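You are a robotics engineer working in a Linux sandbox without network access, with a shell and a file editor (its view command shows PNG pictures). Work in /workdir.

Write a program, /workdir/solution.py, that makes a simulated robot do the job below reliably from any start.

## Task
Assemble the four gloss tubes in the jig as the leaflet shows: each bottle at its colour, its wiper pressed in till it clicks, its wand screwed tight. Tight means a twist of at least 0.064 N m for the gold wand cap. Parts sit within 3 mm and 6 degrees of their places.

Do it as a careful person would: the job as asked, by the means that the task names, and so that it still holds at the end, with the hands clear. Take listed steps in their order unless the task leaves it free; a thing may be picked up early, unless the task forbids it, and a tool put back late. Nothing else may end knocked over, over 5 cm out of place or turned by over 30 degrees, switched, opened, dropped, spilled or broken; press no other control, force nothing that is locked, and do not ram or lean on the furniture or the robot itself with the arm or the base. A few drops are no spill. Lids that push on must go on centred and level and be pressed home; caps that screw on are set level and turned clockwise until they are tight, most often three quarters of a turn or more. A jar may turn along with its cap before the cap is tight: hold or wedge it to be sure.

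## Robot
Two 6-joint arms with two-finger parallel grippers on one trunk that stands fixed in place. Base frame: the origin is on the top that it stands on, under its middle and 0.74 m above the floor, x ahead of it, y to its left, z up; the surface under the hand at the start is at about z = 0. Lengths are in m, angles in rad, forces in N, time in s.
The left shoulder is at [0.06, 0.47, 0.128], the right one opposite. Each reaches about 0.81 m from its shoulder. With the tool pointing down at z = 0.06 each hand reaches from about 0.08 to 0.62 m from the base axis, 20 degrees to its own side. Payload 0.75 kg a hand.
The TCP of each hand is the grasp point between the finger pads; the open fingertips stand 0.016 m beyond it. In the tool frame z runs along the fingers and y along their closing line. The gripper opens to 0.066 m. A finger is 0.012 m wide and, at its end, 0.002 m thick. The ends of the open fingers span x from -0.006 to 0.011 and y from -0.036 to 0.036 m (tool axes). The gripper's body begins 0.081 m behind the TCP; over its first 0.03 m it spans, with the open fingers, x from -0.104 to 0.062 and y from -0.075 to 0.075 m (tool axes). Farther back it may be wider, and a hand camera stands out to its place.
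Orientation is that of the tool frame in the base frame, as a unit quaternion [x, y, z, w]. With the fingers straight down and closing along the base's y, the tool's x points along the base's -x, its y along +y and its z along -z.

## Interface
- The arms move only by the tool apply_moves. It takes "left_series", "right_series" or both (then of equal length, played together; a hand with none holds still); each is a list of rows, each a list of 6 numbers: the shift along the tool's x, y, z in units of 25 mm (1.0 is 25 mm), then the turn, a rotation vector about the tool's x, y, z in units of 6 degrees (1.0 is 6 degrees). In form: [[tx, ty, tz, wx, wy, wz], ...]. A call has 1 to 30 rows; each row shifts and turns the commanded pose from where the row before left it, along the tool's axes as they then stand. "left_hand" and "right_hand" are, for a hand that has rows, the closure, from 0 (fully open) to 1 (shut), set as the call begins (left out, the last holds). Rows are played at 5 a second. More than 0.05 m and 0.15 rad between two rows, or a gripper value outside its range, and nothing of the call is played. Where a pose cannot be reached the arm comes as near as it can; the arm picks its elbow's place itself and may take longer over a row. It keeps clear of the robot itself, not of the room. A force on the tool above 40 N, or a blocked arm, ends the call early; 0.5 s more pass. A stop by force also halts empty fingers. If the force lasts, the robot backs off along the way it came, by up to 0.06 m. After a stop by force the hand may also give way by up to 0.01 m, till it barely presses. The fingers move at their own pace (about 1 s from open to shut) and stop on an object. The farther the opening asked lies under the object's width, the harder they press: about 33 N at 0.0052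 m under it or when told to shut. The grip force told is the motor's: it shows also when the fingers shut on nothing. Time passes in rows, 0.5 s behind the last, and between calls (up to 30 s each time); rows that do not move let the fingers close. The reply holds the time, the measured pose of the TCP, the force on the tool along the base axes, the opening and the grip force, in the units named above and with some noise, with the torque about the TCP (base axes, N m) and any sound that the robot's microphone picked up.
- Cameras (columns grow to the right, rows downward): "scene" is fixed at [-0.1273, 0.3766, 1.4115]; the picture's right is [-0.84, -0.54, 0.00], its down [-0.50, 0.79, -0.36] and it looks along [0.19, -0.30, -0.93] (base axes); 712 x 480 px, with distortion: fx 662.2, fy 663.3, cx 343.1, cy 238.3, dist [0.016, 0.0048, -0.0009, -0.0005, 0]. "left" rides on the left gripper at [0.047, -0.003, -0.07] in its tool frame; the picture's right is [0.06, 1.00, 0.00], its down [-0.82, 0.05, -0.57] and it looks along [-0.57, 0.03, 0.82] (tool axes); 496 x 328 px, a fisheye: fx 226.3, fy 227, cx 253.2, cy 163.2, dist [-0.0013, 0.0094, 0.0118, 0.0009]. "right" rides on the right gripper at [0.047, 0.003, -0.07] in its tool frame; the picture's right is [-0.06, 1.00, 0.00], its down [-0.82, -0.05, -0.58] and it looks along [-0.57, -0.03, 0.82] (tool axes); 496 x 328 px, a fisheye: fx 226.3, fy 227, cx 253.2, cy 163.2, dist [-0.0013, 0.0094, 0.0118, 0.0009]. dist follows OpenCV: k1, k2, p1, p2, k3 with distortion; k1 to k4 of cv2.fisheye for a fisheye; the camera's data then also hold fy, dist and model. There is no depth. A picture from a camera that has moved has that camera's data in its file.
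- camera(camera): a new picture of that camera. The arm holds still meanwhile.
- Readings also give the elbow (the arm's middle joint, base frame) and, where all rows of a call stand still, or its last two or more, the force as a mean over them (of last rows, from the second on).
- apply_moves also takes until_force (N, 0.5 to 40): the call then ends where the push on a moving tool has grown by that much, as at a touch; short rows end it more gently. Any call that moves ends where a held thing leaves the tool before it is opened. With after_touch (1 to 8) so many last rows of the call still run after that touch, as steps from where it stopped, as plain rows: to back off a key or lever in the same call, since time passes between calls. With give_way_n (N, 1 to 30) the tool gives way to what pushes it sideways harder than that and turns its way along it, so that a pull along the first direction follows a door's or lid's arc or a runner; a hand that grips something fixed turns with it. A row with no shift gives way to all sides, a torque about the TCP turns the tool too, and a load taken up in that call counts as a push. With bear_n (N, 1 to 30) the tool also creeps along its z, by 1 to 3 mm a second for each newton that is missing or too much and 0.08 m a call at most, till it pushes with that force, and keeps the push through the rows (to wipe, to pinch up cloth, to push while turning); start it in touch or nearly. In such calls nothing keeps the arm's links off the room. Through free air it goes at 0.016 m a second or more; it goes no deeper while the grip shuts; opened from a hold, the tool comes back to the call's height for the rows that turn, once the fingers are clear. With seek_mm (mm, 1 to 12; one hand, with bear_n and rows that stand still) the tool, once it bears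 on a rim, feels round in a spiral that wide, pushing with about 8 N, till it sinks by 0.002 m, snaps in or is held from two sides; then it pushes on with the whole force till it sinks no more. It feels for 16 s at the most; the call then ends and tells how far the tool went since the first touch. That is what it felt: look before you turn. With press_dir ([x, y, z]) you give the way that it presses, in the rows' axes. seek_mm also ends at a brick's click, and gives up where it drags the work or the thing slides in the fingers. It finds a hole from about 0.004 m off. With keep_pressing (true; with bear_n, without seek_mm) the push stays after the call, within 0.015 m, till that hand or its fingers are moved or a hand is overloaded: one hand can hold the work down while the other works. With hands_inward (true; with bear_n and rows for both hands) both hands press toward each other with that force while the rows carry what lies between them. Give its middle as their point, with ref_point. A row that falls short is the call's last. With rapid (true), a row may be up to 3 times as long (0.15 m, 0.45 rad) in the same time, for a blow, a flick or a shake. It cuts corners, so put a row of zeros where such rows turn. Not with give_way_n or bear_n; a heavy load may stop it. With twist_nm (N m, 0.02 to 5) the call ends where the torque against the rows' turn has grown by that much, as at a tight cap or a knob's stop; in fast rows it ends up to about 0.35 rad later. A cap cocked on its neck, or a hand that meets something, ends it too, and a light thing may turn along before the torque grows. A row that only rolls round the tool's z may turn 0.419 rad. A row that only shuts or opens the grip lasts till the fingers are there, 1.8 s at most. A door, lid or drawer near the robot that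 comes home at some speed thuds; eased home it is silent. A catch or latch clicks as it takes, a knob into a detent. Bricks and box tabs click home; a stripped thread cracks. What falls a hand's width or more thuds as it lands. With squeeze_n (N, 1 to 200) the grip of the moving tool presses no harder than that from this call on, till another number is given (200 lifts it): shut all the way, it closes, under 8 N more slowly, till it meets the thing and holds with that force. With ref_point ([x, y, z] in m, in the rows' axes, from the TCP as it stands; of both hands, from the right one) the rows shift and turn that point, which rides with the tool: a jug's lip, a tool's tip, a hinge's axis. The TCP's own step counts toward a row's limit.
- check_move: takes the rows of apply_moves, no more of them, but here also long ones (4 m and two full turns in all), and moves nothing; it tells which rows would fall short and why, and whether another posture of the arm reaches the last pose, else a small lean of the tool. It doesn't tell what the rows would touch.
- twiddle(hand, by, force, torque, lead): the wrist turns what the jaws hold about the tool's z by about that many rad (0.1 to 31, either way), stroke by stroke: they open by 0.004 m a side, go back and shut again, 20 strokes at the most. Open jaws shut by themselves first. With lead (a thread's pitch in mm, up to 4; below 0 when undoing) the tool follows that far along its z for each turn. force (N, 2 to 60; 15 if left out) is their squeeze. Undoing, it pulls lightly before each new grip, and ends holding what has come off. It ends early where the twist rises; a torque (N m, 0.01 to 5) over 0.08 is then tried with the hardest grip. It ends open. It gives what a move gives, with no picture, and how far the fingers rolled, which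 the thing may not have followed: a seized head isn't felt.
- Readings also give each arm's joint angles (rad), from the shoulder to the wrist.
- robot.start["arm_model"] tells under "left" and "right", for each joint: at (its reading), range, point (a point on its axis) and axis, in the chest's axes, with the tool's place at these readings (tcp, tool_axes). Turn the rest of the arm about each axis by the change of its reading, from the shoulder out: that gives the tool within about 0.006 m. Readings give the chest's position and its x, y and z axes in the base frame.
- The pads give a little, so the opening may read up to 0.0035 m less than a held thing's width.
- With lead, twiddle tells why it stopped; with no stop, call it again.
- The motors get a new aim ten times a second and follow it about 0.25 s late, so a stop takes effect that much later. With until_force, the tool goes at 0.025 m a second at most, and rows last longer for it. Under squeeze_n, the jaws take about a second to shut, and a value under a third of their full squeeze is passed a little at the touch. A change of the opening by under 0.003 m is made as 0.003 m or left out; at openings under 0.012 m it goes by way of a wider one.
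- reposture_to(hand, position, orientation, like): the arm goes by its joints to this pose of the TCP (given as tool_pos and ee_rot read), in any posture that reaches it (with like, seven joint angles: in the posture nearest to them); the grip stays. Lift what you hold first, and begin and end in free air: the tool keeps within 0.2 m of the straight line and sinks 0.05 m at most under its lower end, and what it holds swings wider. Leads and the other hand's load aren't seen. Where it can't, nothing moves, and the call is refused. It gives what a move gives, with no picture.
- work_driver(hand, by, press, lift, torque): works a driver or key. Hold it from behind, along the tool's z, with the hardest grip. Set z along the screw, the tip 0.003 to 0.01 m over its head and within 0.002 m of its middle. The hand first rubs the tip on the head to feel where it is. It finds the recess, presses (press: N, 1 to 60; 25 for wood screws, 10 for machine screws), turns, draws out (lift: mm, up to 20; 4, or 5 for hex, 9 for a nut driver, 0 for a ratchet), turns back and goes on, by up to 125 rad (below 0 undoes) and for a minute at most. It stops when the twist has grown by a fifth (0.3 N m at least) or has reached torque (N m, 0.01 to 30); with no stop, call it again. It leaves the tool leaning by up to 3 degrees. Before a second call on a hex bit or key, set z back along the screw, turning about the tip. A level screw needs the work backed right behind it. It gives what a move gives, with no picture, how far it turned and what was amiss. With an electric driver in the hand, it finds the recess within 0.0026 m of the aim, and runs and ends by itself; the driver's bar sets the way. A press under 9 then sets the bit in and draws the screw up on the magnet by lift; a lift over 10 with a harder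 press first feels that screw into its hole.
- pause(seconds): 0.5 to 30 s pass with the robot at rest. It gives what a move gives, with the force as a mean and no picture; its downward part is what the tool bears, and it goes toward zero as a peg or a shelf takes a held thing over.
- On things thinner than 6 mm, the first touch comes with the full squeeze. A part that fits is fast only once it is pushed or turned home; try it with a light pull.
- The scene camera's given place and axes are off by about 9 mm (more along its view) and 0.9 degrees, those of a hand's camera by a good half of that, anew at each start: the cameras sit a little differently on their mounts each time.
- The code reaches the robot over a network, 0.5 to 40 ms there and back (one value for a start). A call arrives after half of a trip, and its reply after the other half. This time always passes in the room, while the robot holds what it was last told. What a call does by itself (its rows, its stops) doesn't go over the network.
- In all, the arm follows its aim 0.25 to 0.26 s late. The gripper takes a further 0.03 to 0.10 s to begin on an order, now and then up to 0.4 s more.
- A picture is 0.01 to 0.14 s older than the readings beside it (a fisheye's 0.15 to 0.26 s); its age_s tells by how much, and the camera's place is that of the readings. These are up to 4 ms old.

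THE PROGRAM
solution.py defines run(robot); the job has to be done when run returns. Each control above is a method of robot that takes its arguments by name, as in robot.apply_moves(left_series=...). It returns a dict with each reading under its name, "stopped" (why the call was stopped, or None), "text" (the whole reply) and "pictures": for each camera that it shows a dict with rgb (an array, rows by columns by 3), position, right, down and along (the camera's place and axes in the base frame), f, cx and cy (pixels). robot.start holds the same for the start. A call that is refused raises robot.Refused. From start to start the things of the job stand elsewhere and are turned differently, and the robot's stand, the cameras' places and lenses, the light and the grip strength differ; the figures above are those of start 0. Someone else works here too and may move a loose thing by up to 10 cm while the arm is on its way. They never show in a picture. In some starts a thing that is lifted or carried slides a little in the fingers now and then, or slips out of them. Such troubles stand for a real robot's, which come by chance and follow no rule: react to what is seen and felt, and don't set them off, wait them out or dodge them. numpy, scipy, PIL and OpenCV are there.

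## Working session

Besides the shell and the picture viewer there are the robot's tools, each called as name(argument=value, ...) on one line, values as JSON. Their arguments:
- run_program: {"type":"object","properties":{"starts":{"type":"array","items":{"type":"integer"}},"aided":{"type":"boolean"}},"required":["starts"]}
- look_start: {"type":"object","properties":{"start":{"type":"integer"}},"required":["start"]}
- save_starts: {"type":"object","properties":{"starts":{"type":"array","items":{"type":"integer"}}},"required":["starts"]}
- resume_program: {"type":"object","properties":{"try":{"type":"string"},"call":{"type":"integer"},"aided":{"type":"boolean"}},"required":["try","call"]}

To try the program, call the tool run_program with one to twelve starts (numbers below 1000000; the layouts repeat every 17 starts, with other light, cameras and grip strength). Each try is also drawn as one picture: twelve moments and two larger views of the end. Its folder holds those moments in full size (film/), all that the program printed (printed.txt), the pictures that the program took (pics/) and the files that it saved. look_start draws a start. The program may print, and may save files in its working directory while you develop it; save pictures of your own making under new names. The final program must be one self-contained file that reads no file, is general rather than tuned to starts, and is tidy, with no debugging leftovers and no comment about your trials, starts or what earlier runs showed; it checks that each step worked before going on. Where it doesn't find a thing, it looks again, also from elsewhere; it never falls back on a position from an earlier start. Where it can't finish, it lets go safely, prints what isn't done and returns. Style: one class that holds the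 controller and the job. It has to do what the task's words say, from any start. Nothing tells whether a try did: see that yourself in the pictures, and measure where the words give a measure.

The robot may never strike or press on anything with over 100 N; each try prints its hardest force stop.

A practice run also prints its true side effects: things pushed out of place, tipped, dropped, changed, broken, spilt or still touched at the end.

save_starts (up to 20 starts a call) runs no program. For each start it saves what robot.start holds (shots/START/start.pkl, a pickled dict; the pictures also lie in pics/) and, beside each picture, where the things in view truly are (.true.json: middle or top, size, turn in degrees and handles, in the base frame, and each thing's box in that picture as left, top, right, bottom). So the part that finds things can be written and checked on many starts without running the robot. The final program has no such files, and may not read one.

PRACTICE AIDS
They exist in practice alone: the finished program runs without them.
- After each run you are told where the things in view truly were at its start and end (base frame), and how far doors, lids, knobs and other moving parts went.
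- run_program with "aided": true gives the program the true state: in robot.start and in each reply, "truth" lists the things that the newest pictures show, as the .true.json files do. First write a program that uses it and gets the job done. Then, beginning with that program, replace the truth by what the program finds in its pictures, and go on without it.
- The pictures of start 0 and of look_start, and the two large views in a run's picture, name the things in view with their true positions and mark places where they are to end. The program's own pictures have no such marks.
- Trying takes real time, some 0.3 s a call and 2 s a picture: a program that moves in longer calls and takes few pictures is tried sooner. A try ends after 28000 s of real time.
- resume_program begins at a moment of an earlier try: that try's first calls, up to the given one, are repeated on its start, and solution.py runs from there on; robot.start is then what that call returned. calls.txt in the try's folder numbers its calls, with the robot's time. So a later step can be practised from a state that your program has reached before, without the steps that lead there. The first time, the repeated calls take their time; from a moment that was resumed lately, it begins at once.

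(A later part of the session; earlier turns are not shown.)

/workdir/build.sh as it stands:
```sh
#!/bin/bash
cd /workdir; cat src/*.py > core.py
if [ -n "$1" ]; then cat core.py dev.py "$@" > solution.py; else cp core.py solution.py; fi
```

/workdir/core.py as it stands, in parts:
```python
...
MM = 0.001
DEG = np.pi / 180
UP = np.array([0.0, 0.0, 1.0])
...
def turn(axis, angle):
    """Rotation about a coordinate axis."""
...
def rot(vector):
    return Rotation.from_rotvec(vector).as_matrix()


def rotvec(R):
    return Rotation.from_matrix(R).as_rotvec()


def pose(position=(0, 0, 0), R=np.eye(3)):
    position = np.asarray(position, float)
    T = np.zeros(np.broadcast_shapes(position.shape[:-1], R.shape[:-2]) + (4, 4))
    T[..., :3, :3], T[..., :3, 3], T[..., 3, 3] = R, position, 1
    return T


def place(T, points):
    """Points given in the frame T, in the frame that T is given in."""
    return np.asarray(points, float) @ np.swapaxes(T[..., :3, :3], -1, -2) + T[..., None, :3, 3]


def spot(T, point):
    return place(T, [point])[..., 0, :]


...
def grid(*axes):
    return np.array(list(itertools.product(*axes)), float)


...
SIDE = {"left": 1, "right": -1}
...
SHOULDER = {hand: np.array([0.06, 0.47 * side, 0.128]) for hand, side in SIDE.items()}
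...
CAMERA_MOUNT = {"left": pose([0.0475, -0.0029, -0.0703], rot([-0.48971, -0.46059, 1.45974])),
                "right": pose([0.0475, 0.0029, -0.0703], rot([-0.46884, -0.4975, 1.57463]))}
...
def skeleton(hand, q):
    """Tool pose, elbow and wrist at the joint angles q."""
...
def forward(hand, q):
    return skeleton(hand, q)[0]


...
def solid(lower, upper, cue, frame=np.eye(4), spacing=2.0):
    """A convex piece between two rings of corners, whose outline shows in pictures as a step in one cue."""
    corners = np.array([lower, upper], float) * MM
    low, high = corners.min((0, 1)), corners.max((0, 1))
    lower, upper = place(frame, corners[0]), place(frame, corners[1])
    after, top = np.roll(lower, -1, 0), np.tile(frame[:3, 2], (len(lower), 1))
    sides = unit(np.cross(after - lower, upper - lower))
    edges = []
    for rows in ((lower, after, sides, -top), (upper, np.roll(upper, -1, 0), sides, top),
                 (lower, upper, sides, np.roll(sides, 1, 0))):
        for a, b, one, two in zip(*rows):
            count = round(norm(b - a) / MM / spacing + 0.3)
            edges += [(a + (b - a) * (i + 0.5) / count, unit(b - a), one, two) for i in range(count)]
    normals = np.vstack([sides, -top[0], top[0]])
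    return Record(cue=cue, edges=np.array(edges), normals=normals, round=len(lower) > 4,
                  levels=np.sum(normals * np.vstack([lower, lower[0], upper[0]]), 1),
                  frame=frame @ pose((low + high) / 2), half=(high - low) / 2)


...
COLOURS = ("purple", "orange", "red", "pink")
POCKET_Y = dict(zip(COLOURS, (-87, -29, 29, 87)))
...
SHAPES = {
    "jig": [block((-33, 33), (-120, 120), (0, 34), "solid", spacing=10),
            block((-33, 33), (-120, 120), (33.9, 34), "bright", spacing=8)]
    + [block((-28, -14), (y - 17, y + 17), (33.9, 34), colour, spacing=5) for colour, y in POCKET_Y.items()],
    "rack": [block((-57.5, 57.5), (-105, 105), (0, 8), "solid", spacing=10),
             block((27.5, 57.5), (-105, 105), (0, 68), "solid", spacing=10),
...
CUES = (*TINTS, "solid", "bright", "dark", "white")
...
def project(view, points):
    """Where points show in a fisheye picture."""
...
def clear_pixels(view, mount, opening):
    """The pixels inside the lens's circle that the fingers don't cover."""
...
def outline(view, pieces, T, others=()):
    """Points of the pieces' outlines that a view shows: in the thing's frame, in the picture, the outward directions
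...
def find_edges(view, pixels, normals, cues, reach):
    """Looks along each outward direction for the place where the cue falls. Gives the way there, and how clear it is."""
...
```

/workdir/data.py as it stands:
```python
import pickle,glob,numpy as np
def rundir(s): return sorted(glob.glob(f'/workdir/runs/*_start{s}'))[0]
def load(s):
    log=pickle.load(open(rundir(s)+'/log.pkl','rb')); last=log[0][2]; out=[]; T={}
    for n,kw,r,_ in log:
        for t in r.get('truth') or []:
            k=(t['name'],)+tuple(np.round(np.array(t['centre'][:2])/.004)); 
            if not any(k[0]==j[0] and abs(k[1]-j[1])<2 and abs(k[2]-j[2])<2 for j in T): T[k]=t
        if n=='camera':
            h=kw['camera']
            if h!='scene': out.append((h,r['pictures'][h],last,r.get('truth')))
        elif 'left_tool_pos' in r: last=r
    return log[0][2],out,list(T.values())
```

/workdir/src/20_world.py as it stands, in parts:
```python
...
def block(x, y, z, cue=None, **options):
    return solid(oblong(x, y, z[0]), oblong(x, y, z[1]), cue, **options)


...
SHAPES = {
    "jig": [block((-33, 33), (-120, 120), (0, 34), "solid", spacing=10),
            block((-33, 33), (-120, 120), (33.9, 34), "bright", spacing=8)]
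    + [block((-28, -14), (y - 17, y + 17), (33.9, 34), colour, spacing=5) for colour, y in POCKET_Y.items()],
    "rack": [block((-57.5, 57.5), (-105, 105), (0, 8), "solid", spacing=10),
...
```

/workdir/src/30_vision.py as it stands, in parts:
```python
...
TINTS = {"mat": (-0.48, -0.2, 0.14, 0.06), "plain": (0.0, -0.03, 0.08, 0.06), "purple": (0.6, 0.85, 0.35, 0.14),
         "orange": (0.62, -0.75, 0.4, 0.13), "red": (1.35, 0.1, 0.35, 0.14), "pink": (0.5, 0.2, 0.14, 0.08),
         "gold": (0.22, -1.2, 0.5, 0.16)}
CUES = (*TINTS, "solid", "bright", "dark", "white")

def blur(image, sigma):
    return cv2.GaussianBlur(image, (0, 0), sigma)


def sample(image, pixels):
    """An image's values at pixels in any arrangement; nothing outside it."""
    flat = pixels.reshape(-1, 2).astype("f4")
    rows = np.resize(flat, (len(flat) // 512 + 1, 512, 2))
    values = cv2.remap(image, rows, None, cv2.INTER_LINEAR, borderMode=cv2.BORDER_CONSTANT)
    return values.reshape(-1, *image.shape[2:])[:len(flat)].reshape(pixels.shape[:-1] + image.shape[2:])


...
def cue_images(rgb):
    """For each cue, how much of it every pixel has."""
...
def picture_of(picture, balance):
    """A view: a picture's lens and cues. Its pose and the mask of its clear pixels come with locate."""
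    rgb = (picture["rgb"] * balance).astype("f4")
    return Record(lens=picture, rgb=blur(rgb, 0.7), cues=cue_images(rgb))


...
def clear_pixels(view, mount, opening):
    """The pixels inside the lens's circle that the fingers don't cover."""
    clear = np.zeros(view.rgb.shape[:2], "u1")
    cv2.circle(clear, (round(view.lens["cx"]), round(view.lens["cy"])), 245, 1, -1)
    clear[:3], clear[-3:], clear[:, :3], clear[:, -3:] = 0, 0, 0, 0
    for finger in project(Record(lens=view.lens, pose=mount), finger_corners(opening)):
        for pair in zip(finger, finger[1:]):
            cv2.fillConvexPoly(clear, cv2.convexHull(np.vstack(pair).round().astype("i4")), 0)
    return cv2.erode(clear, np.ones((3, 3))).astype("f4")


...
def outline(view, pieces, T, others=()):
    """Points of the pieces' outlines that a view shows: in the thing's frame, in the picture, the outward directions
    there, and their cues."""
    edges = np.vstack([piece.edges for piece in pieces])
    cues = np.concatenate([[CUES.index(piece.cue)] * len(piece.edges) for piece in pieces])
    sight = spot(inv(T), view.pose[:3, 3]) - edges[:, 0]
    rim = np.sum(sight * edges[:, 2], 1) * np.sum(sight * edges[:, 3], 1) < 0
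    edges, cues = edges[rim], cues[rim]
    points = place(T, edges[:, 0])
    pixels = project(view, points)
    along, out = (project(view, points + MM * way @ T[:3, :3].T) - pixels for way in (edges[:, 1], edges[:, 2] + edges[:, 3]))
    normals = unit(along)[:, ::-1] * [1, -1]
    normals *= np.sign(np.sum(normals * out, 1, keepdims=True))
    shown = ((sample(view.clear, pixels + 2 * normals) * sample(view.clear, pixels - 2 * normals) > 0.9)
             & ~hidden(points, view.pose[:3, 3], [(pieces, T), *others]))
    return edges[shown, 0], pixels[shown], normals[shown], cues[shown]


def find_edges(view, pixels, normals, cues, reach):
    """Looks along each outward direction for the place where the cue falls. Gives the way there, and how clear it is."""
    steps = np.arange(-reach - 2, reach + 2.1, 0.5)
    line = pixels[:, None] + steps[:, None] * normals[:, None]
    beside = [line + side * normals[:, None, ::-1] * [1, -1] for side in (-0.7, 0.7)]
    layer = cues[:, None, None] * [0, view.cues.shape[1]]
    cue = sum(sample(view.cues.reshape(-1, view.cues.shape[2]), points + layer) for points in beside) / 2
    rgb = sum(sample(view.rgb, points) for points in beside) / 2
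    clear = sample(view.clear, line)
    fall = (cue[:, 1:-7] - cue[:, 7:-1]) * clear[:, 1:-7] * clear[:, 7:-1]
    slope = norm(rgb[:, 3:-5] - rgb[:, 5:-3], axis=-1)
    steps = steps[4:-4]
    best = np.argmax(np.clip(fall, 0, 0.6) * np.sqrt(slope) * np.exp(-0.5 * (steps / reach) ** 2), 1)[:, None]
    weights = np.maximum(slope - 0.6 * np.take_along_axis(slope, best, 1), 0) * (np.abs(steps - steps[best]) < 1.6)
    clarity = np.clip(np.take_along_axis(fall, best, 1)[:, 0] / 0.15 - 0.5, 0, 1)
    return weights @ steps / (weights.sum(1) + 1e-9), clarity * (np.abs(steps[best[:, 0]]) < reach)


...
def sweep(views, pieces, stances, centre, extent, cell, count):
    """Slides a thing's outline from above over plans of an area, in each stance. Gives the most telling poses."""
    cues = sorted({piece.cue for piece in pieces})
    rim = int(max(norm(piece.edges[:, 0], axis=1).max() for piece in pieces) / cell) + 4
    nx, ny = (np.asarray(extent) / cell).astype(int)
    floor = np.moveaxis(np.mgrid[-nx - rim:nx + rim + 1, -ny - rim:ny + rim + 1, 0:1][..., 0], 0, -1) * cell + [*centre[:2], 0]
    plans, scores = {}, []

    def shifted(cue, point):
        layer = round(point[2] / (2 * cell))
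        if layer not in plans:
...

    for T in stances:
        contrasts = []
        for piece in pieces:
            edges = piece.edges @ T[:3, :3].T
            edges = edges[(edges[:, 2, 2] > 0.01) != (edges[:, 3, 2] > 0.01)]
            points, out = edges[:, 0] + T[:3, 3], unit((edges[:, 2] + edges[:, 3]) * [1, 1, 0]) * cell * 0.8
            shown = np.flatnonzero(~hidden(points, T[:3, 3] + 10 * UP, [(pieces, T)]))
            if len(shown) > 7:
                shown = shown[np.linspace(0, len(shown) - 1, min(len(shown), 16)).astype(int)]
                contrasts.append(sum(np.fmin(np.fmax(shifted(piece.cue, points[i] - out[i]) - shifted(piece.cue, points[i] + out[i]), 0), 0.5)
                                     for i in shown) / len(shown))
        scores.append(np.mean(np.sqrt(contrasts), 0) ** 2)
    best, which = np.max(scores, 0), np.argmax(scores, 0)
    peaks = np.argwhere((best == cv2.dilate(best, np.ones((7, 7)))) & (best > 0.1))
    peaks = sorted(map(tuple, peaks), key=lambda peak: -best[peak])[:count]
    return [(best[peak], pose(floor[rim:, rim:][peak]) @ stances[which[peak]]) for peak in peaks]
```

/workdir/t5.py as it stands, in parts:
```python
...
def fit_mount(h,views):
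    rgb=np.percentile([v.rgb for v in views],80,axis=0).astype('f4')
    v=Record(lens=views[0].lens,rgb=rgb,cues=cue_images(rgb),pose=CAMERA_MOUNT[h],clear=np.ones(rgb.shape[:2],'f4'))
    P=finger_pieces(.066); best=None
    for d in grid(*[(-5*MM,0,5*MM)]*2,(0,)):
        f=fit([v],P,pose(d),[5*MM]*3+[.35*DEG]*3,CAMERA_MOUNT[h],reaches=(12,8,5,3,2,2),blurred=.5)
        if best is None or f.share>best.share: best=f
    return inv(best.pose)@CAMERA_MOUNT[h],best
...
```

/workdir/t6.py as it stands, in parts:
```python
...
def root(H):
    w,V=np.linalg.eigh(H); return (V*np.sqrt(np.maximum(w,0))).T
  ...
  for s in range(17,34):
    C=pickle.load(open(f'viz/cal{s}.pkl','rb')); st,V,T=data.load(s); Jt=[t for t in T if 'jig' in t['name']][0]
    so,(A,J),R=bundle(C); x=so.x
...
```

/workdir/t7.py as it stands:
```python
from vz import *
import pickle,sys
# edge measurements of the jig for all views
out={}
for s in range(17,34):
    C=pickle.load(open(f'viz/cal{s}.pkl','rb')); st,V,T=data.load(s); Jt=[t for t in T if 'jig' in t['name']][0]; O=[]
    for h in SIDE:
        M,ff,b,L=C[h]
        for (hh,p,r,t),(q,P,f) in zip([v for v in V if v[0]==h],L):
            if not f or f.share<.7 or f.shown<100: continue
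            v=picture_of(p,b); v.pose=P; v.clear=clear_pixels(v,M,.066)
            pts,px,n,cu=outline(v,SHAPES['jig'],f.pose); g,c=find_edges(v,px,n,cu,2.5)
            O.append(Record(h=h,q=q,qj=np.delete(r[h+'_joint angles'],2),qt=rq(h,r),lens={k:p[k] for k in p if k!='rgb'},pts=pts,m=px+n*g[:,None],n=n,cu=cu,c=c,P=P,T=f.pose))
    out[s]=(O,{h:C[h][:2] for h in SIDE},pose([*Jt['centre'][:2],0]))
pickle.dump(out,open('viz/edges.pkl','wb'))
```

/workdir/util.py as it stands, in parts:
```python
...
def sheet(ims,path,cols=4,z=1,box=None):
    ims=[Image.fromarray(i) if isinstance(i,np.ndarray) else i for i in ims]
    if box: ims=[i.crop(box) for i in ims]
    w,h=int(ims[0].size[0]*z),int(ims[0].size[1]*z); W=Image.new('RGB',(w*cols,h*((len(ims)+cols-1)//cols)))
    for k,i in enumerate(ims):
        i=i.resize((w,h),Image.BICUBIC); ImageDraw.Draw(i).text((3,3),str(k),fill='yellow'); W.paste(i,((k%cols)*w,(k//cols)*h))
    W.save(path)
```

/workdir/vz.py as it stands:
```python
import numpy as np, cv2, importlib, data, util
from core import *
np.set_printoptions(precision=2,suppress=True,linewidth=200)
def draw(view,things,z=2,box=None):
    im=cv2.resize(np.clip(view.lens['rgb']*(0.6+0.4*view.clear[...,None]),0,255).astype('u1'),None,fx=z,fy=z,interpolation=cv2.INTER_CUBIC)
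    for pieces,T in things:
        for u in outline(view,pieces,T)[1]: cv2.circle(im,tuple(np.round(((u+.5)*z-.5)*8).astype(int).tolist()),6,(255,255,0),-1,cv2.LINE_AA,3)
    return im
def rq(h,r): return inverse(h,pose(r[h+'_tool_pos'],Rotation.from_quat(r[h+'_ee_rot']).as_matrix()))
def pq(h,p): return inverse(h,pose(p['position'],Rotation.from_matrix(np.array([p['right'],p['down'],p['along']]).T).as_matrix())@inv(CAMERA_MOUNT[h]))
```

```bash
cd /workdir && cat > t9.py <<'E'
from vz import *
import pickle,sys,collections
D=pickle.load(open('viz/edges.pkl','rb'))
M=np.array([np.r_[(F[h][0][:3,3]-CAMERA_MOUNT[h][:3,3])/MM,rotvec(F[h][0][:3,:3]@CAMERA_MOUNT[h][:3,:3].T)/DEG] for s,(O,F,J) in D.items() for h in SIDE]); print(M.mean(0),M.std(0))
def group(o):
    p=np.round(o.pts/MM,1); G=[];W=[]
    for (x,y,z),c in zip(p,o.cu):
        c=CUES[c]
        if c in COLOURS: k='x-' if x==-28 else 'x+' if x==-14 else 'y+' if y>POCKET_Y[c] else 'y-'; G.append((c,k))
        else: k='x-' if x==-33 else 'x+' if x==33 else 'y+' if y>0 else 'y-'; G.append((c,('bot' if z==0 else 'top' if z>33.8 else 'vert'),k))
        W.append({'x-':[-1,0,0],'x+':[1,0,0],'y-':[0,-1,0],'y+':[0,1,0]}[k])
    return G,np.array(W)
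R=collections.defaultdict(list); A=[]
for s,(O,F,J) in D.items():
  for o in O:
    if norm(o.P[:3,3]-J[:3,3])>.26: continue
    G,W=group(o); w=o.c*np.array([g[1] not in('bot','vert') for g in G]); v=Record(lens=o.lens,pose=o.P)
    f=lambda x,pts=o.pts: np.sum((o.m-project(v,place(o.T@pose(x[:3],rot(x[3:])),pts)))*o.n,1)
    so=least_squares(lambda x:f(x)*w/.3,np.zeros(6),loss='soft_l1',x_scale=.01); r=f(so.x); k=r-f(so.x,o.pts+W*MM)
    for g,a,b,c,n,m in zip(G,r,k,o.c,o.n,o.m):
        if c>.5 and abs(b)>.3: R[g].append((a/b,a,s,*n,*m))
for g in sorted(R): v=np.array(R[g]); print(g,len(v),'mm',np.round(np.percentile(v[:,0],[16,50,84]),2),'sd of start medians',np.std([np.median(v[v[:,2]==s,0]) for s in set(v[:,2])]).round(2))
for c in COLOURS+('bright',):
    v=np.vstack([R[g] for g in R if g[0]==c]); rad=np.sum(v[:,3:5]*(v[:,5:7]-[248,164]),1)/200; print(c,np.linalg.lstsq(np.c_[np.ones(len(v)),v[:,3:5],rad],v[:,1].clip(-1.2,1.2),rcond=None)[0])
E
python t9.py; python -c "
import data,util
st,v,T=data.load(20)
util.sheet([v[10][1]['rgb']],'viz/a.png',cols=1,z=4,box=(150,0,420,140))"
```

```text
[ 0.55  0.52 -1.48 -0.06  0.1   0.02] [3.59 3.48 4.75 0.19 0.16 0.22]
('bright', 'top', 'x+') 2799 mm [-0.1  -0.    0.09] sd of start medians 0.02
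('bright', 'top', 'x-') 2462 mm [-0.06  0.13  0.34] sd of start medians 0.09
('bright', 'top', 'y+') 716 mm [-0.16 -0.04  0.05] sd of start medians 0.03
('bright', 'top', 'y-') 758 mm [-0.18 -0.05  0.06] sd of start medians 0.02
('orange', 'x+') 679 mm [0.25 0.43 0.57] sd of start medians 0.1
('orange', 'x-') 663 mm [0.12 0.19 0.32] sd of start medians 0.06
('orange', 'y+') 290 mm [-0.17 -0.02  0.14] sd of start medians 0.07
('orange', 'y-') 288 mm [-0.08  0.06  0.17] sd of start medians 0.06
('pink', 'x+') 577 mm [0.22 0.5  0.68] sd of start medians 0.14
('pink', 'x-') 496 mm [0.13 0.26 0.4 ] sd of start medians 0.06
('pink', 'y+') 223 mm [-0.17  0.1   1.03] sd of start medians 0.37
('pink', 'y-') 256 mm [-0.75 -0.34  0.38] sd of start medians 0.36
('purple', 'x+') 653 mm [0.14 0.26 0.4 ] sd of start medians 0.06
('purple', 'x-') 586 mm [-0.09  0.05  0.22] sd of start medians 0.09
('purple', 'y+') 276 mm [-1.62 -0.93 -0.67] sd of start medians 0.14
('purple', 'y-') 259 mm [-0.84 -0.47 -0.23] sd of start medians 0.15
('red', 'x+') 678 mm [0.05 0.18 0.29] sd of start medians 0.08
('red', 'x-') 659 mm [-0.12  0.02  0.21] sd of start medians 0.09
('red', 'y+') 285 mm [-0.87 -0.56 -0.28] sd of start medians 0.13
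('red', 'y-') 291 mm [-0.73 -0.59 -0.26] sd of start medians 0.1
('solid', 'bot', 'x+') 96 mm [-3.93 -1.81 -0.22] sd of start medians 1.3
('solid', 'bot', 'x-') 979 mm [-2.07 -1.36 -0.36] sd of start medians 0.47
('solid', 'top', 'x+') 2114 mm [-0.1  -0.01  0.09] sd of start medians 0.01
('solid', 'top', 'x-') 736 mm [-0.11 -0.    0.12] sd of start medians 0.05
('solid', 'top', 'y+') 548 mm [-0.15 -0.04  0.06] sd of start medians 0.04
('solid', 'top', 'y-') 515 mm [-0.17 -0.06  0.05] sd of start medians 0.02
('solid', 'vert', 'x+') 32 mm [-2.48 -0.49 -0.29] sd of start medians 0.58
('solid', 'vert', 'x-') 217 mm [-2.39 -1.24 -0.45] sd of start medians 0.44
purple [-0.11 -0.03  0.19  0.26]
orange [ 0.26 -0.02 -0.14 -0.35]
red [-0.07  0.04 -0.29 -0.62]
pink [0.24 0.02 0.27 0.41]
bright [ 0.12  0.01 -0.14 -0.25]
```

View /workdir/viz/a.png

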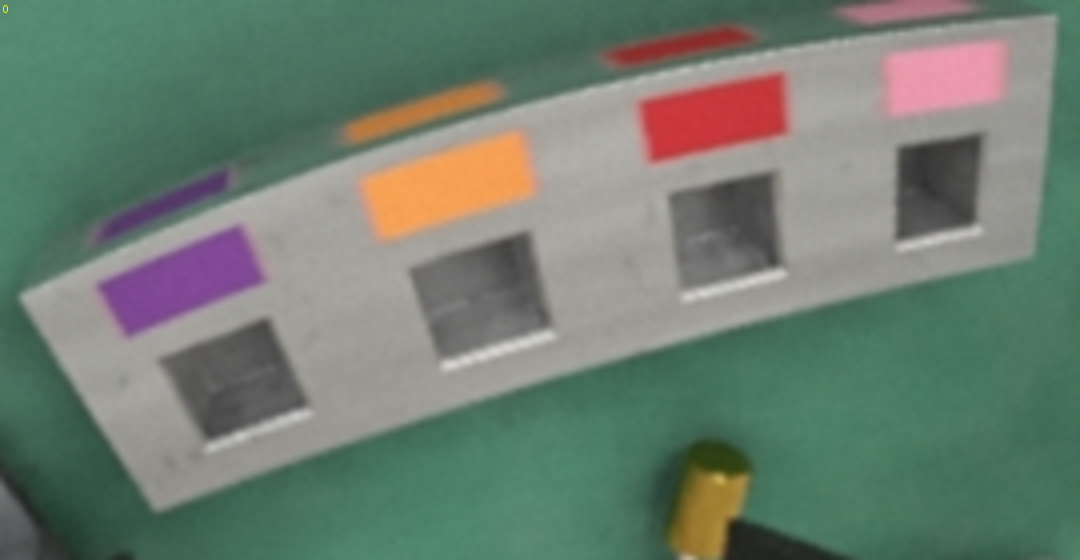

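```bash
cd /workdir && python - <<'E'
import re
s=open('src/30_vision.py').read()
s=s.replace('''    return Record(lens=picture, rgb=blur(rgb, 0.7), cues=cue_images(rgb))''','''    return Record(lens=picture, shades=blur(rgb @ SHADES, 0.7), cues=cue_images(rgb))''')
s=s.replace('''CUES = (*TINTS''','''SHADES = np.array([[0.3, 0.59, 0.11], [0.14, -0.12, -0.02], [-0.05, -0.09, 0.14]], "f4").T  # colour edges are less true
CUES = (*TINTS''')
s=s.replace('''    rgb = sum(sample(view.rgb, points) for points in beside) / 2''','''    shades = sum(sample(view.shades, points) for points in beside) / 2''').replace("norm(rgb[:, 3:-5] - rgb[:, 5:-3], axis=-1)","norm(shades[:, 3:-5] - shades[:, 5:-3], axis=-1)")
s=s.replace("np.zeros(view.rgb.shape[:2]","np.zeros(view.shades.shape[:2]")
s=s.replace('''    edges = np.vstack([piece.edges for piece in pieces])
    cues = np.concatenate([[CUES.index(piece.cue)] * len(piece.edges) for piece in pieces])''','''    edges = np.vstack([piece.edges for piece in pieces if piece.cue])
    cues = np.concatenate([[CUES.index(piece.cue)] * len(piece.edges) for piece in pieces if piece.cue])''')
s=s.replace("cues = sorted({piece.cue for piece in pieces})","cues = sorted({piece.cue for piece in pieces if piece.cue})").replace("if len(shown) > 7:","if piece.cue and len(shown) > 7:")
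open('src/30_vision.py','w').write(s)
s=open('src/20_world.py').read()
s=s.replace('''(0, 34), "solid", spacing=10),
            block((-33, 33), (-120, 120), (33.9, 34), "bright", spacing=8)]''','''(0, 34), spacing=30),
            block((-33, 33), (-120, 120), (33.9, 34), "bright", spacing=5)]''')
open('src/20_world.py','w').write(s)
s=open('t5.py').read()
s=s.replace('''    rgb=np.percentile([v.rgb for v in views],80,axis=0).astype('f4')
    v=Record(lens=views[0].lens,rgb=rgb,cues=cue_images(rgb),pose=CAMERA_MOUNT[h],clear=np.ones(rgb.shape[:2],'f4'))''','''    rgb=np.percentile([v.lens['rgb'] for v in views],80,axis=0)
    v=picture_of({**views[0].lens,'rgb':rgb},1); v.pose=CAMERA_MOUNT[h]; v.clear=np.ones(rgb.shape[:2],'f4')''').replace("grid(*[(-5*MM,0,5*MM)]*2,(0,))","grid(*[(-6*MM,0,6*MM)]*3)")
open('t5.py','w').write(s)
E
./build.sh; export OMP_NUM_THREADS=1; (python t5.py 17 18 19 20 21 22 23 24 25 > viz/o1.txt & python t5.py 26 27 28 29 30 31 32 33 > viz/o2.txt; wait); cat viz/o1.txt viz/o2.txt | grep -v '^   ' | awk '{print $(NF-1)}' | tr '\n' ' '; cat viz/o1.txt viz/o2.txt | grep '^   ' | tr ' ' '\n' | grep / | awk -F/ '$3<0.7' | tr '\n' ' '; echo; python t7.py; python t9.py; python t8.py | tail -1;  python t6.py | cut -c1-130
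```

```text
0.51 0.51 0.52 0.51 0.51 0.51 0.52 0.51 0.52 0.51 0.52 0.51 0.51 0.51 0.52 0.52 0.52 0.51 0.52 0.51 0.51 0.52 0.51 0.51 0.51 0.51 0.51 0.51 0.51 0.52 0.52 0.51 0.52 0.52 0.12/204/0.29 0.10/198/0.16 0.12/204/0.15 0.11/193/0.12 0.10/204/0.20 0.32/204/0.61 0.10/204/0.21 0.12/204/0.43 0.11/191/0.18 0.10/204/0.42 
[ 0.5   0.5  -1.78 -0.07  0.1   0.01] [3.56 3.47 5.06 0.19 0.16 0.22]
('bright', 'top', 'x+') 4475 mm [-0.1  -0.01  0.1 ] sd of start medians 0.02
('bright', 'top', 'x-') 3940 mm [-0.07  0.1   0.29] sd of start medians 0.07
('bright', 'top', 'y+') 1114 mm [-0.16 -0.03  0.08] sd of start medians 0.04
('bright', 'top', 'y-') 1181 mm [-0.2  -0.05  0.06] sd of start medians 0.02
('orange', 'x+') 679 mm [0.26 0.53 0.72] sd of start medians 0.14
('orange', 'x-') 663 mm [0.05 0.2  0.41] sd of start medians 0.09
('orange', 'y+') 290 mm [-0.3   0.1   0.79] sd of start medians 0.32
('orange', 'y-') 288 mm [-0.15  0.09  0.67] sd of start medians 0.25
('pink', 'x+') 578 mm [0.17 0.54 0.79] sd of start medians 0.18
('pink', 'x-') 495 mm [0.05 0.24 0.42] sd of start medians 0.09
('pink', 'y+') 223 mm [-0.6  -0.27  1.38] sd of start medians 0.73
('pink', 'y-') 255 mm [-1.31 -0.74  0.7 ] sd of start medians 0.71
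('purple', 'x+') 653 mm [0.16 0.29 0.46] sd of start medians 0.08
('purple', 'x-') 586 mm [-0.16  0.    0.2 ] sd of start medians 0.1
('purple', 'y+') 276 mm [-1.63 -0.98 -0.7 ] sd of start medians 0.17
('purple', 'y-') 259 mm [-0.81 -0.45 -0.24] sd of start medians 0.14
('red', 'x+') 678 mm [0.04 0.17 0.3 ] sd of start medians 0.09
('red', 'x-') 659 mm [-0.22 -0.02  0.2 ] sd of start medians 0.12
('red', 'y+') 285 mm [-0.93 -0.57 -0.33] sd of start medians 0.15
('red', 'y-') 291 mm [-0.86 -0.62 -0.2 ] sd of start medians 0.14
purple [-0.12 -0.03  0.19  0.24]
orange [ 0.35  0.01 -0.12 -0.33]
red [-0.1   0.03 -0.35 -0.76]
pink [0.2  0.04 0.23 0.31]
bright [ 0.09  0.01 -0.11 -0.19]
[ 0.46  0.19  0.44 -1.28 -0.08  0.01 -0.01] [0.1  0.81 0.88 1.47 0.31 0.3  0.09]
17 19 cost 80 [2.03 0.46] -0.03 res [0.82 0.69 1.12 0.48 0.31 0.16] dm [ 0.24  0.01 -0.61] [ 0.34 -0.02 -1.08] off [ 0.5 -0.2  0.2
18 20 cost 91 [-1.65  2.23] 0.75 res [0.77 0.6  0.65 0.49 0.41 0.25] dm [ 0.12  0.06 -0.42] [-0.08  0.04 -0.1 ] off [-1.5 -0.7  0.
19 18 cost 66 [0.84 1.55] 0.28 res [0.52 0.65 0.97 0.19 0.4  0.24] dm [ 0.15  0.01 -0.23] [-0.15 -0.05  0.09] off [ 1.3  0.3 -0.4 
20 20 cost 88 [-0.35 -1.69] 0.07 res [1.02 0.55 1.04 0.24 0.27 0.25] dm [ 0.27  0.02 -1.07] [-0.22  0.15  0.55] off [-0.2 -0.2  0.
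21 19 cost 38 [-1.48  4.27] 1.33 res [0.45 0.34 0.4  0.3  0.81 0.16] dm [ 0.58 -0.1  -1.89] [-0.06  0.02 -0.03] off [-2.   0.2  0.
22 16 cost 35 [-4.07  0.84] 0.78 res [0.48 0.26 0.36 0.31 0.46 0.21] dm [-0.02  0.08 -0.26] [-0.03  0.04  0.01] off [-1.1  0.1  0.
23 18 cost 55 [2.04 1.77] 0.27 res [0.64 0.32 0.95 0.29 0.51 0.23] dm [ 0.07  0.06 -0.26] [-0.17  0.14  0.33] off [-0.1 -0.  -0.  
24 20 cost 62 [ 3.37 -0.45] 0.42 res [0.8  0.81 1.02 0.43 0.44 0.17] dm [ 0.53 -0.11 -1.24] [ 0.18  0.04 -0.62] off [-2.1 -0.5  0.
25 20 cost 67 [-7.88 -0.59] 0.27 res [0.7  0.51 0.51 0.32 0.73 0.14] dm [ 0.11  0.14 -0.34] [ 0.05 -0.11 -0.61] off [-0.9 -0.2  0.
26 16 cost 31 [2.53 0.18] 0.01 res [0.45 0.49 0.48 0.33 0.2  0.11] dm [ 0.08 -0.1  -0.18] [-0.21  0.09 -0.3 ] off [-0.1 -0.  -0.1 
27 18 cost 63 [ 3.03 -0.04] 0.37 res [0.48 0.56 0.59 0.28 0.58 0.25] dm [ 0.23  0.07 -0.46] [ 0.26 -0.11 -1.25] off [-0.4  0.2 -0.
28 15 cost 42 [3.36 0.87] 0.44 res [0.26 0.47 0.31 0.22 0.57 0.18] dm [-0.06  0.17  0.04] [0.04 0.08 0.37] off [-1.2 -0.4  0.6  1.
29 16 cost 44 [-3.18 -0.4 ] 0.75 res [0.48 0.35 0.69 0.42 0.42 0.18] dm [ 0.06  0.13 -0.6 ] [ 0.05 -0.15 -0.46] off [-0.8 -0.  -0.
30 16 cost 50 [ 0.67 -0.19] -0.12 res [0.51 0.37 0.44 0.28 0.37 0.24] dm [0.05 0.19 0.96] [-0.19  0.06 -0.31] off [-0.9 -0.6  0.4 
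31 16 cost 44 [-4.68 -1.33] 1.04 res [0.78 0.52 0.54 0.23 0.6  0.23] dm [ 0.13 -0.13 -0.26] [0.02 0.09 0.34] off [-0.4  0.1 -0.4 -
32 16 cost 37 [ 4.35 -1.49] -0.53 res [0.2  0.37 0.61 0.25 0.31 0.11] dm [ 0.01 -0.02 -0.17] [-0.2   0.08 -0.08] off [ 1.8  0.9 -0
33 19 cost 56 [1.12 0.03] 0.45 res [0.38 0.33 0.87 0.27 0.44 0.19] dm [ 0.32  0.03 -0.71] [-0.21  0.13  0.34] off [-0.9  0.  -0.1 
```

```bash
cd /workdir && cat > t10.py <<'E'
from vz import *
from t6 import root
import pickle,sys,collections,core
D=pickle.load(open('viz/edges.pkl','rb'))
gam=float(sys.argv[1]); W=np.array(eval(sys.argv[2]),'f4'); out=[]; LB=collections.defaultdict(list)
for s in range(17,34,2):
  O,F,J=D[s]; st,V,T=data.load(s); C=pickle.load(open(f'viz/cal{s}.pkl','rb'))
  for h in SIDE:
    Oh=[o for o in O if o.h==h]
    for o in Oh:
        p=[p for hh,p,r,t in V if p['position'][0]==o.lens['position'][0] and p['position'][1]==o.lens['position'][1]][0]
        v=picture_of(p,C[h][2]); v.pose=o.P; v.clear=clear_pixels(v,F[h][0],.066); v.shades=blur(((p['rgb']/255)**gam*255).astype('f4')@W.T,.7).reshape(328,496,-1)[...,[0,0]]
        o.pts,px,o.n,o.cu=outline(v,SHAPES['jig'],o.T); g,o.c=find_edges(v,px,o.n,o.cu,2.5); o.m=px+o.n*g[:,None]; o.c=o.c*np.isin(o.cu,[CUES.index(c) for c in('bright','purple','red')])
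    row=[]
    for src in('q','qt','qj'):
      def res(x,raw=False):
        M=F[h][0]@pose(x[6:9],rot(x[9:12])); r=[np.sum((o.m-project(Record(lens=o.lens,pose=forward(h,getattr(o,src)+x[:6])@M),place(J,o.pts)))*o.n,1) for o in Oh]
        if raw: return r
        return np.concatenate([a*o.c/.5 for a,o in zip(r,Oh)]+[3*x[:6]/.05,3*root(F[h][1].known+np.diag(np.array([5*MM]*3+[.35*DEG]*3)**-2))@x[6:]])
      so=least_squares(res,np.zeros(12),loss='soft_l1',x_scale=.01,max_nfev=15); r=res(so.x,True)
      row.append(np.median(np.abs(np.concatenate(r))[np.concatenate([o.c for o in Oh])>.5]))
      if src=='q':
        row+=list(so.x[6:9]/MM)
        for a,o in zip(r,Oh):
            for c in('bright','purple','red'):
                for ax in (0,1):
                    e=np.isin(np.round(o.pts[:,0]/MM,1),(-33,33,-28,-14))!=ax; LB[c,ax]+=list(a[(o.cu==CUES.index(c))&(o.c>.5)&e])
    out.append(row)
print(sys.argv[1:],np.mean(out,0),{k:round(float(np.median(v)),2) for k,v in LB.items()})
E
export OMP_NUM_THREADS=1; (python t10.py 1 '[[0,1,0]]'; python t10.py 1 '[[.3,.59,.11]]') & (python t10.py 2.2 '[[0,1,0]]'; python t10.py 2.2 '[[.3,.59,.11]]'); wait
```

```text
['2.2', '[[0,1,0]]'] [ 0.45  0.61  0.62 -1.6   0.44  0.47] {('bright', 0): 0.03, ('bright', 1): -0.05, ('purple', 0): 0.32, ('purple', 1): -0.36, ('red', 0): 0.32, ('red', 1): -0.28}
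['1', '[[0,1,0]]'] [ 0.45  0.5   0.47 -1.52  0.45  0.48] {('bright', 0): 0.13, ('bright', 1): -0.01, ('purple', 0): 0.1, ('purple', 1): -0.73, ('red', 0): 0.01, ('red', 1): -0.72}
['2.2', '[[.3,.59,.11]]'] [ 0.44  0.58  0.65 -1.66  0.44  0.47] {('bright', 0): -0.0, ('bright', 1): -0.05, ('purple', 0): 0.27, ('purple', 1): -0.52, ('red', 0): 0.24, ('red', 1): -0.41}
['1', '[[.3,.59,.11]]'] [ 0.45  0.51  0.44 -1.49  0.45  0.48] {('bright', 0): 0.13, ('bright', 1): -0.02, ('purple', 0): 0.1, ('purple', 1): -0.76, ('red', 0): -0.02, ('red', 1): -0.76}
```

```bash
cd /workdir && python - <<'E'
s=open('src/30_vision.py').read()
s=s.replace("blur(rgb @ SHADES, 0.7)","blur((rgb / 255) ** 2.2 @ SHADES, 0.7)")
open('src/30_vision.py','w').write(s)
s=open('src/20_world.py').read()
s=s.replace("block((-28, -14), (y - 17, y + 17), (33.9, 34), colour, spacing=5)","block((-28.2, -13.5), (y - 16.5, y + 16.5), (33.9, 34), colour, spacing=7)")
open('src/20_world.py','w').write(s)
E
./build.sh; export OMP_NUM_THREADS=1; (python t5.py 17 18 19 20 21 22 23 24 25 > viz/o1.txt & python t5.py 26 27 28 29 30 31 32 33 > viz/o2.txt; wait)
cat > t11.py <<'E'
from vz import *
from t6 import root
import pickle
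def torques(h,q):
    side=-SIDE[h]; T,E,W=skeleton(h,q); S=SHOULDER[h]; w=turn(Z,side*q[0]); fa=w@turn(Y,q[1]+q[2]-np.pi/2); r4=fa@turn(X,side*q[3])
    masses=[(.8,(S+E)/2+0.2*(E-S),1),(.5,(E+W)/2,2),(.75,spot(T,[-.01,0,-.11]),5)]
    J=[(S,UP*side),(S,w[:,1]),(E,w[:,1]),(W,fa[:,0]*side),(W,r4[:,1]),(W,T[:3,2]*side)]
    return np.array([sum(m*9.81*np.cross(c-p,-UP)@a for m,c,l in masses if l>=i) for i,(p,a) in enumerate(J)])
A=[]
for s in range(17,34):
    C=pickle.load(open(f'viz/cal{s}.pkl','rb')); st,V,T=data.load(s); Jt=[t for t in T if 'jig' in t['name']][0]; J=pose([*Jt['centre'][:2],0])
    for h in SIDE:
        M,ff,b,L=C[h]; O=[]; last=L[0][0]
        for q,P,f in L:
            if f and f.share>.7 and f.shown>100: O.append((q,P,f,root(inv(inv(f.known+np.eye(6))+np.diag(np.array([.3*MM]*3+[.06*DEG]*3)**2))),torques(h,q),np.sign(q-last)))
            last=q
        A.append((h,M,ff,J,O))
M=np.array([(a[1][:3,3]-CAMERA_MOUNT[a[0]][:3,3])/MM for a in A]); print('mount mean',M.mean(0))
def lin(a):
    h,M,ff,J,O=a
    def res(x):
        r=[]
        for q,P,f,L,tau,sg in O:
            T=P@inv(forward(h,q+x[:6]+x[12:18]*tau+x[18:24]*sg+x[24:30]*np.tanh(tau/.05))@M@pose(x[6:9]+x[30:33],rot(x[9:12])))@J; r.append(L@np.r_[T[:3,3]-f.pose[:3,3],rotvec(T[:3,:3]@f.pose[:3,:3].T)])
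        return np.concatenate(r+[x[:6]/np.array([.02,.02,.02,.06,.03,.06]),root(ff.known+np.diag(np.array([5*MM]*3+[.35*DEG]*3)**-2))@x[6:12]])
    x=np.r_[least_squares(lambda y:res(np.r_[y,np.zeros(21)]),np.zeros(12),x_scale=.01).x,np.zeros(21)]; r=res(x)
    return r,np.array([(res(x+1e-5*e)-r)/1e-5 for e in np.eye(33)]).T
Ls=[lin(a) for a in A]; pickle.dump(Ls,open('viz/lin.pkl','wb'))
def solve(own,shared,sd=.01):
    Rr=[];Jj=[];dof=0
    for r,Jm in Ls:
        Jo=Jm[:,list(range(12))+own]; Jo=np.vstack([Jo,np.eye(Jo.shape[1])[12:]/sd]); pad=len(own); Pm=np.eye(len(Jo))-Jo@np.linalg.pinv(Jo)
        Rr.append(Pm@np.r_[r,np.zeros(pad)]); Jj.append(Pm@np.vstack([Jm[:,shared],np.zeros((pad,len(shared)))])); dof+=len(r)-12
    r=np.concatenate(Rr); Jm=np.vstack(Jj); x=-np.linalg.lstsq(Jm,r,rcond=None)[0] if shared else np.zeros(0)
    print(own,shared,'chi2/dof %.2f'%(np.sum((r+Jm@x)**2)/dof),x*1e3)
solve([],[]); solve([],[13,14,15,16,17]); solve([],list(range(18,24))); solve([],[27,28,29]); solve([],[30,31,32]); solve([13,14,15,16],[]); solve(list(range(18,24)),[]); solve([27,28,29],[]); solve([],[13,14,15,16,18,19,20,21,22,23,27,28,29,30,31,32])
E
python t11.py
```

```text
mount mean [ 0.67  0.5  -2.41]
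[] [] chi2/dof 3.26 []
[] [13, 14, 15, 16, 17] chi2/dof 3.16 [   0.41   -4.73    2.85   11.01 -176.41]
[] [18, 19, 20, 21, 22, 23] chi2/dof 2.64 [-1.82 -1.21 -2.12 -1.33 -1.17 -0.69]
[] [27, 28, 29] chi2/dof 3.21 [-0.14  0.71 -8.89]
[] [30, 31, 32] chi2/dof 3.23 [ 0.35  0.11 -0.79]
[13, 14, 15, 16] [] chi2/dof 2.91 []
[18, 19, 20, 21, 22, 23] [] chi2/dof 1.91 []
[27, 28, 29] [] chi2/dof 3.02 []
[] [13, 14, 15, 16, 18, 19, 20, 21, 22, 23, 27, 28, 29, 30, 31, 32] chi2/dof 2.47 [ -0.54   0.64  13.63  -6.55  -2.14  -0.84  -1.95  -0.81  -1.17  -0.48  -0.48   0.82 -10.27   0.38  -0.02  -0.92]
```

```bash
cd /workdir && python - <<'E'
from vz import *
import pickle
log=pickle.load(open('runs/010_start20/log.pkl','rb'))
for i,(n,kw,r,_) in enumerate(log[:16]):
    if n=='camera' and kw['camera']!='scene':
        p=r['pictures'][kw['camera']]; print(i,n,list(r.keys()),p['age_s'],(pq('right',p)-rq('right',last))*1e3, r['text'][:100].replace('\n','|'))
    elif 't' in r: last=r; print(i,n,r['t'],len(kw.get('right_series',[])))
import glob
for f in sorted(glob.glob('runs/00[2-9]*/log.pkl')):
    log=pickle.load(open(f,'rb')); prev={}
    for i,e in enumerate(log):
        n,kw,r=e[:3]
        if n=='camera':
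            h=kw['camera']; g=r['pictures'][h]['rgb'][10:130,120:380,1].astype('f4')
            if h in prev and h!='scene': print(f[5:15],i,h,np.round(cv2.phaseCorrelate(prev[h][0],g)[0],2),(pq(h,r['pictures'][h])-prev[h][1])*1e3)
            if h!='scene': prev[h]=(g,pq(h,r['pictures'][h]))
        elif n!='pause' and any(np.abs(kw.get(k+'_series',0)).max()>0 for k in SIDE): prev={}
E
```

```text
0 start 0.0 0
1 apply_moves 2.0 0
2 apply_moves 4.4 9
4 apply_moves 6.2 6
5 camera ['stopped', 'text', 'taken', 'truth', 'pictures'] 0.219 [-2.43  0.12 -0.82 -0.1  -0.11 -2.7 ] taken
6 apply_moves 8.0 6
7 camera ['stopped', 'text', 'taken', 'truth', 'pictures'] 0.222 [-3.68 -1.45 -0.15  0.24  0.74 -3.94] taken
8 apply_moves 10.2 8
9 camera ['stopped', 'text', 'taken', 'truth', 'pictures'] 0.232 [-3.03 -3.93  0.7   0.55  1.05 -0.92] taken
10 apply_moves 12.9 10
11 camera ['stopped', 'text', 'taken', 'truth', 'pictures'] 0.213 [ 4.73 -1.01 -0.92 -0.86  2.27  4.82] taken
12 apply_moves 14.9 7
13 camera ['stopped', 'text', 'taken', 'truth', 'pictures'] 0.226 [ 0.14 -1.16 -0.02 -0.58  1.54  0.34] taken
14 apply_moves 16.9 7
15 camera ['stopped', 'text', 'taken', 'truth', 'pictures'] 0.216 [-1.19 -1.6   0.29  1.18  0.41 -0.19] taken
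002_start3 46 right [-0.22 -0.37] [ 0.15  0.05 -1.54 -0.06  0.27 -0.04]
002_start3 48 right [-0.07 -0.08] [ 0.01 -0.15  0.18 -0.02 -0.37 -0.01]
002_start3 50 right [-0.03 -0.05] [-0.   -0.11  0.13  0.02 -0.27 -0.02]
007_start3 82 right [ 0.43 -0.47] [ 0.47 -3.87  5.69 -6.34 -6.77  4.49]
007_start3 143 right [ 6.41 -0.08] [ 0.65  5.38 -1.11 -4.09  1.48  2.73]
007_start3 153 right [-0.05 -0.07] [0. 0. 0. 0. 0. 0.]
008_start3 28 right [0.43 0.51] [-0.03 -0.05  0.19 -0.47 -0.2   0.21]
008_start3 48 right [-0.74 -0.01] [ 0.58 10.06  2.94 -5.89 -3.69  9.4 ]
008_start3 63 right [ -7.92 -23.29] [  -2.52  -17.21   76.48    6.4   -67.6  1715.93]
008_start3 65 right [-32.13   0.57] [ -2.56  -2.15  22.4    2.14 -19.26 646.11]
008_start3 67 right [-53.26   4.06] [   -0.27     2.06    -2.95     1.27     5.39 -2746.23]
009_start3 81 right [-0.11 -0.43] [-0.36 -0.65  1.25  0.45 -0.57 15.1 ]
```

```bash
cd /workdir && python - <<'E'
from vz import *
import pickle
def rp(h,r): return pose(r[h+'_tool_pos'],Rotation.from_quat(r[h+'_ee_rot']).as_matrix())
def pp(p): return pose(p['position'],Rotation.from_matrix(np.array([p['right'],p['down'],p['along']]).T).as_matrix())
for s in (20,21):
  st,V,T=data.load(s); h='right'
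  for hh,p,r in [(h,st['pictures'][h],st)]+[v[:3] for v in V[:7]]:
    D=inv(rp(h,r))@pp(p); print(s,(D[:3,3]-CAMERA_MOUNT[h][:3,3])*1e3,rotvec(D[:3,:3]@CAMERA_MOUNT[h][:3,:3].T)*1e3,'qj-pq',(np.delete(r[h+'_joint angles'],2)-pq(h,p))*1e3,'qj-qt',(np.delete(r[h+'_joint angles'],2)-rq(h,r))*1e3)
print(r['right_tool_pos'],r['right_ee_rot'],p['position'],p['right'])
E
```

```text
20 [-0.24 -0.72 -0.45] [0.37 0.26 0.43] qj-pq [ 1.1   3.89 -3.06  1.67  1.33  0.62] qj-qt [-0.25  2.5  -2.37  1.64  2.47 -0.3 ]
20 [-0.1  -0.88 -0.17] [-0.43 -0.82 -0.32] qj-pq [ 2.85  1.23 -0.24 -0.76 -1.2   1.54] qj-qt [ 0.42  1.34 -1.06 -0.86 -1.31 -1.16]
20 [ 0.37 -0.74 -0.25] [-0.99 -0.88 -0.38] qj-pq [ 4.57  1.22  0.81  0.88 -1.08  1.83] qj-qt [ 0.89 -0.23  0.66  1.13 -0.34 -2.12]
20 [ 0.92 -0.35 -0.23] [-1.13 -2.17  1.98] qj-pq [ 1.72  3.73 -1.26  0.25 -1.94  1.69] qj-qt [-1.31 -0.21 -0.56  0.8  -0.88  0.77]
20 [ 0.4   0.71 -0.42] [1.83 0.32 0.36] qj-pq [-3.65  2.59 -0.01 -0.52 -0.44 -4.07] qj-qt [ 1.09  1.59 -0.93 -1.39  1.83  0.75]
20 [ 0.44 -0.02 -0.3 ] [0.61 0.37 0.28] qj-pq [ 0.39  3.87 -1.18 -1.09 -0.19 -0.42] qj-qt [ 0.53  2.71 -1.2  -1.67  1.35 -0.08]
20 [ 0.5  -0.04 -0.3 ] [-0.95 -1.31  0.95] qj-pq [ 0.83  3.56 -2.52 -0.63 -0.07 -0.12] qj-qt [-0.36  1.96 -2.23  0.55  0.34 -0.31]
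20 [ 0.3   0.5  -0.27] [-0.31 -1.74  1.84] qj-pq [ 0.95  3.06 -0.44 -2.24 -1.82 -0.7 ] qj-qt [-0.4   2.74 -1.57 -0.68  0.3  -0.23]
21 [-0.73  0.33 -0.46] [-0.12 -1.33  0.41] qj-pq [-0.83  0.72  2.84  1.91 -1.31 -1.07] qj-qt [-1.16  3.   -1.67  1.16 -0.18 -1.07]
21 [-0.56  0.07 -0.62] [-0.84 -1.05  1.36] qj-pq [-0.17  1.15  3.19 -0.54 -0.76 -1.81] qj-qt [-0.42  2.86 -0.83  0.26  0.51 -0.57]
21 [-0.74  0.64 -0.46] [-0.53 -1.66  0.55] qj-pq [-0.81 -0.69  2.08 -0.63  0.39 -3.38] qj-qt [ 1.55  1.32 -0.9   0.41 -0.29 -0.38]
21 [-0.92 -0.26 -0.72] [ 1.49 -0.9  -0.52] qj-pq [ 0.6  -0.89  3.86  1.8  -0.52 -1.53] qj-qt [ 0.48  2.33 -0.26  0.28 -0.54 -2.43]
21 [ 0.04 -0.87 -0.47] [ 2.47 -0.8  -0.1 ] qj-pq [ 3.31  0.43  2.37  2.95 -0.82  1.8 ] qj-qt [ 0.5   0.3   0.67 -0.13  0.14 -1.61]
21 [-0.74 -0.54 -0.67] [ 2.03 -0.91  1.38] qj-pq [ 1.88  0.54  2.93  1.84 -0.59 -0.22] qj-qt [ 0.81  2.84 -1.36 -0.43  0.46 -0.17]
21 [-0.76 -0.53 -0.61] [ 1.33 -0.22  1.22] qj-pq [-0.48 -2.47  4.9   1.83 -1.1  -1.46] qj-qt [-0.55  0.54 -0.3   0.68  0.32 -0.64]
21 [ 0.27 -1.25 -0.39] [-0.26  1.61  0.65] qj-pq [ 0.74 -2.13  6.13  0.87 -3.3  -1.3 ] qj-qt [ 1.89  2.97 -2.09 -0.92 -0.42 -0.4 ]
[0.3822, -0.1953, 0.283] [0.974, -0.202, 0.099, 0.023] [ 0.41 -0.21  0.36] [-0.45 -0.89 -0.01]
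```

```bash
cd /workdir && python - <<'E'
from vz import *
import pickle
def rp(h,r): return pose(r[h+'_tool_pos'],Rotation.from_quat(r[h+'_ee_rot']).as_matrix())
def pp(p): return pose(p['position'],Rotation.from_matrix(np.array([p['right'],p['down'],p['along']]).T).as_matrix())
def d(A,B): return np.r_[A[:3,3]-B[:3,3],rotvec(A[:3,:3]@B[:3,:3].T)]*1e3
for s in (20,21,22):
  st,V,T=data.load(s)
  for h in SIDE:
    R=[]
    for hh,p,r in [v[:3] for v in V if v[0]==h]:
        Tt=rp(h,r); Tp=pp(p)@inv(CAMERA_MOUNT[h]); Tj=forward(h,np.delete(r[h+'_joint angles'],2)); R.append([d(Tt,Tj),d(Tp,Tj),d(Tp,Tt)])
    R=np.array(R)
    for k,n in enumerate(('tool-joint','pic-joint','pic-tool')): print(s,h,n,R[:,k].mean(0),R[:,k].std(0))
print({k:v for k,v in st.items() if 'chest' in k}, [ (j['point'],j['axis']) for j in st['arm_model']['left']['joints']] if 'joints' in st['arm_model']['left'] else st['arm_model']['left'].keys())
E
```

```text
20 left tool-joint [-0.17  0.34  0.1  -0.26  0.18  0.89] [0.22 0.29 0.24 1.08 1.35 0.91]
20 left pic-joint [-0.36 -0.43 -0.12  0.11 -0.06  0.18] [0.27 0.28 0.23 0.99 1.24 0.71]
20 left pic-tool [-0.19 -0.77 -0.22  0.37 -0.24 -0.71] [0.21 0.23 0.16 0.9  1.22 0.75]
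20 right tool-joint [-0.19 -0.25  0.19  0.31  0.18 -0.76] [0.29 0.16 0.36 1.46 1.15 1.36]
20 right pic-joint [-0.21 -0.79  0.54  1.18  0.2  -1.4 ] [0.29 0.27 0.28 1.33 0.79 0.7 ]
20 right pic-tool [-0.02 -0.55  0.35  0.87  0.02 -0.64] [0.21 0.24 0.13 0.85 0.97 1.12]
21 left tool-joint [-0.18  0.3   0.31 -0.2  -0.38  0.47] [0.25 0.22 0.42 1.09 1.09 1.  ]
21 left pic-joint [ 0.92  0.73  0.14 -0.55 -1.65  0.08] [0.24 0.19 0.32 1.13 1.44 0.86]
21 left pic-tool [ 1.1   0.43 -0.16 -0.35 -1.27 -0.39] [0.33 0.18 0.17 0.69 0.89 0.48]
21 right tool-joint [-0.05 -0.3   0.42  0.44 -0.92 -1.66] [0.21 0.38 0.26 1.3  0.97 1.07]
21 right pic-joint [ 0.84  0.29  0.92  0.66 -2.1  -1.96] [0.27 0.33 0.29 1.46 0.88 0.92]
21 right pic-tool [ 0.89  0.59  0.5   0.22 -1.18 -0.31] [0.15 0.26 0.08 0.7  0.85 0.75]
22 left tool-joint [-0.12  0.18  0.4  -0.96 -0.22  0.75] [0.24 0.22 0.24 1.47 1.07 1.32]
22 left pic-joint [ 0.88 -0.34  0.24 -2.19 -0.27  1.16] [0.29 0.34 0.33 1.62 1.45 0.88]
22 left pic-tool [ 1.   -0.52 -0.16 -1.24 -0.05  0.42] [0.24 0.22 0.15 0.79 1.   0.94]
22 right tool-joint [-0.1  -0.33  0.25  0.13 -0.51 -0.98] [0.25 0.22 0.27 1.38 1.2  1.04]
22 right pic-joint [ 0.76 -0.56  0.72 -0.85 -0.47 -0.82] [0.35 0.24 0.26 0.93 0.55 0.92]
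22 right pic-tool [ 0.86 -0.23  0.47 -0.98  0.04  0.16] [0.21 0.22 0.12 0.89 0.81 0.81]
{'chest position': [-0.0, 0.0, 0.128], 'chest axes': [[1.0, 0.0004, 0.0], [-0.0004, 1.0, 0.0], [0.0, 0.0, 1.0]]} dict_keys(['at', 'range', 'point', 'axis', 'slides', 'tcp', 'tool_axes'])
```

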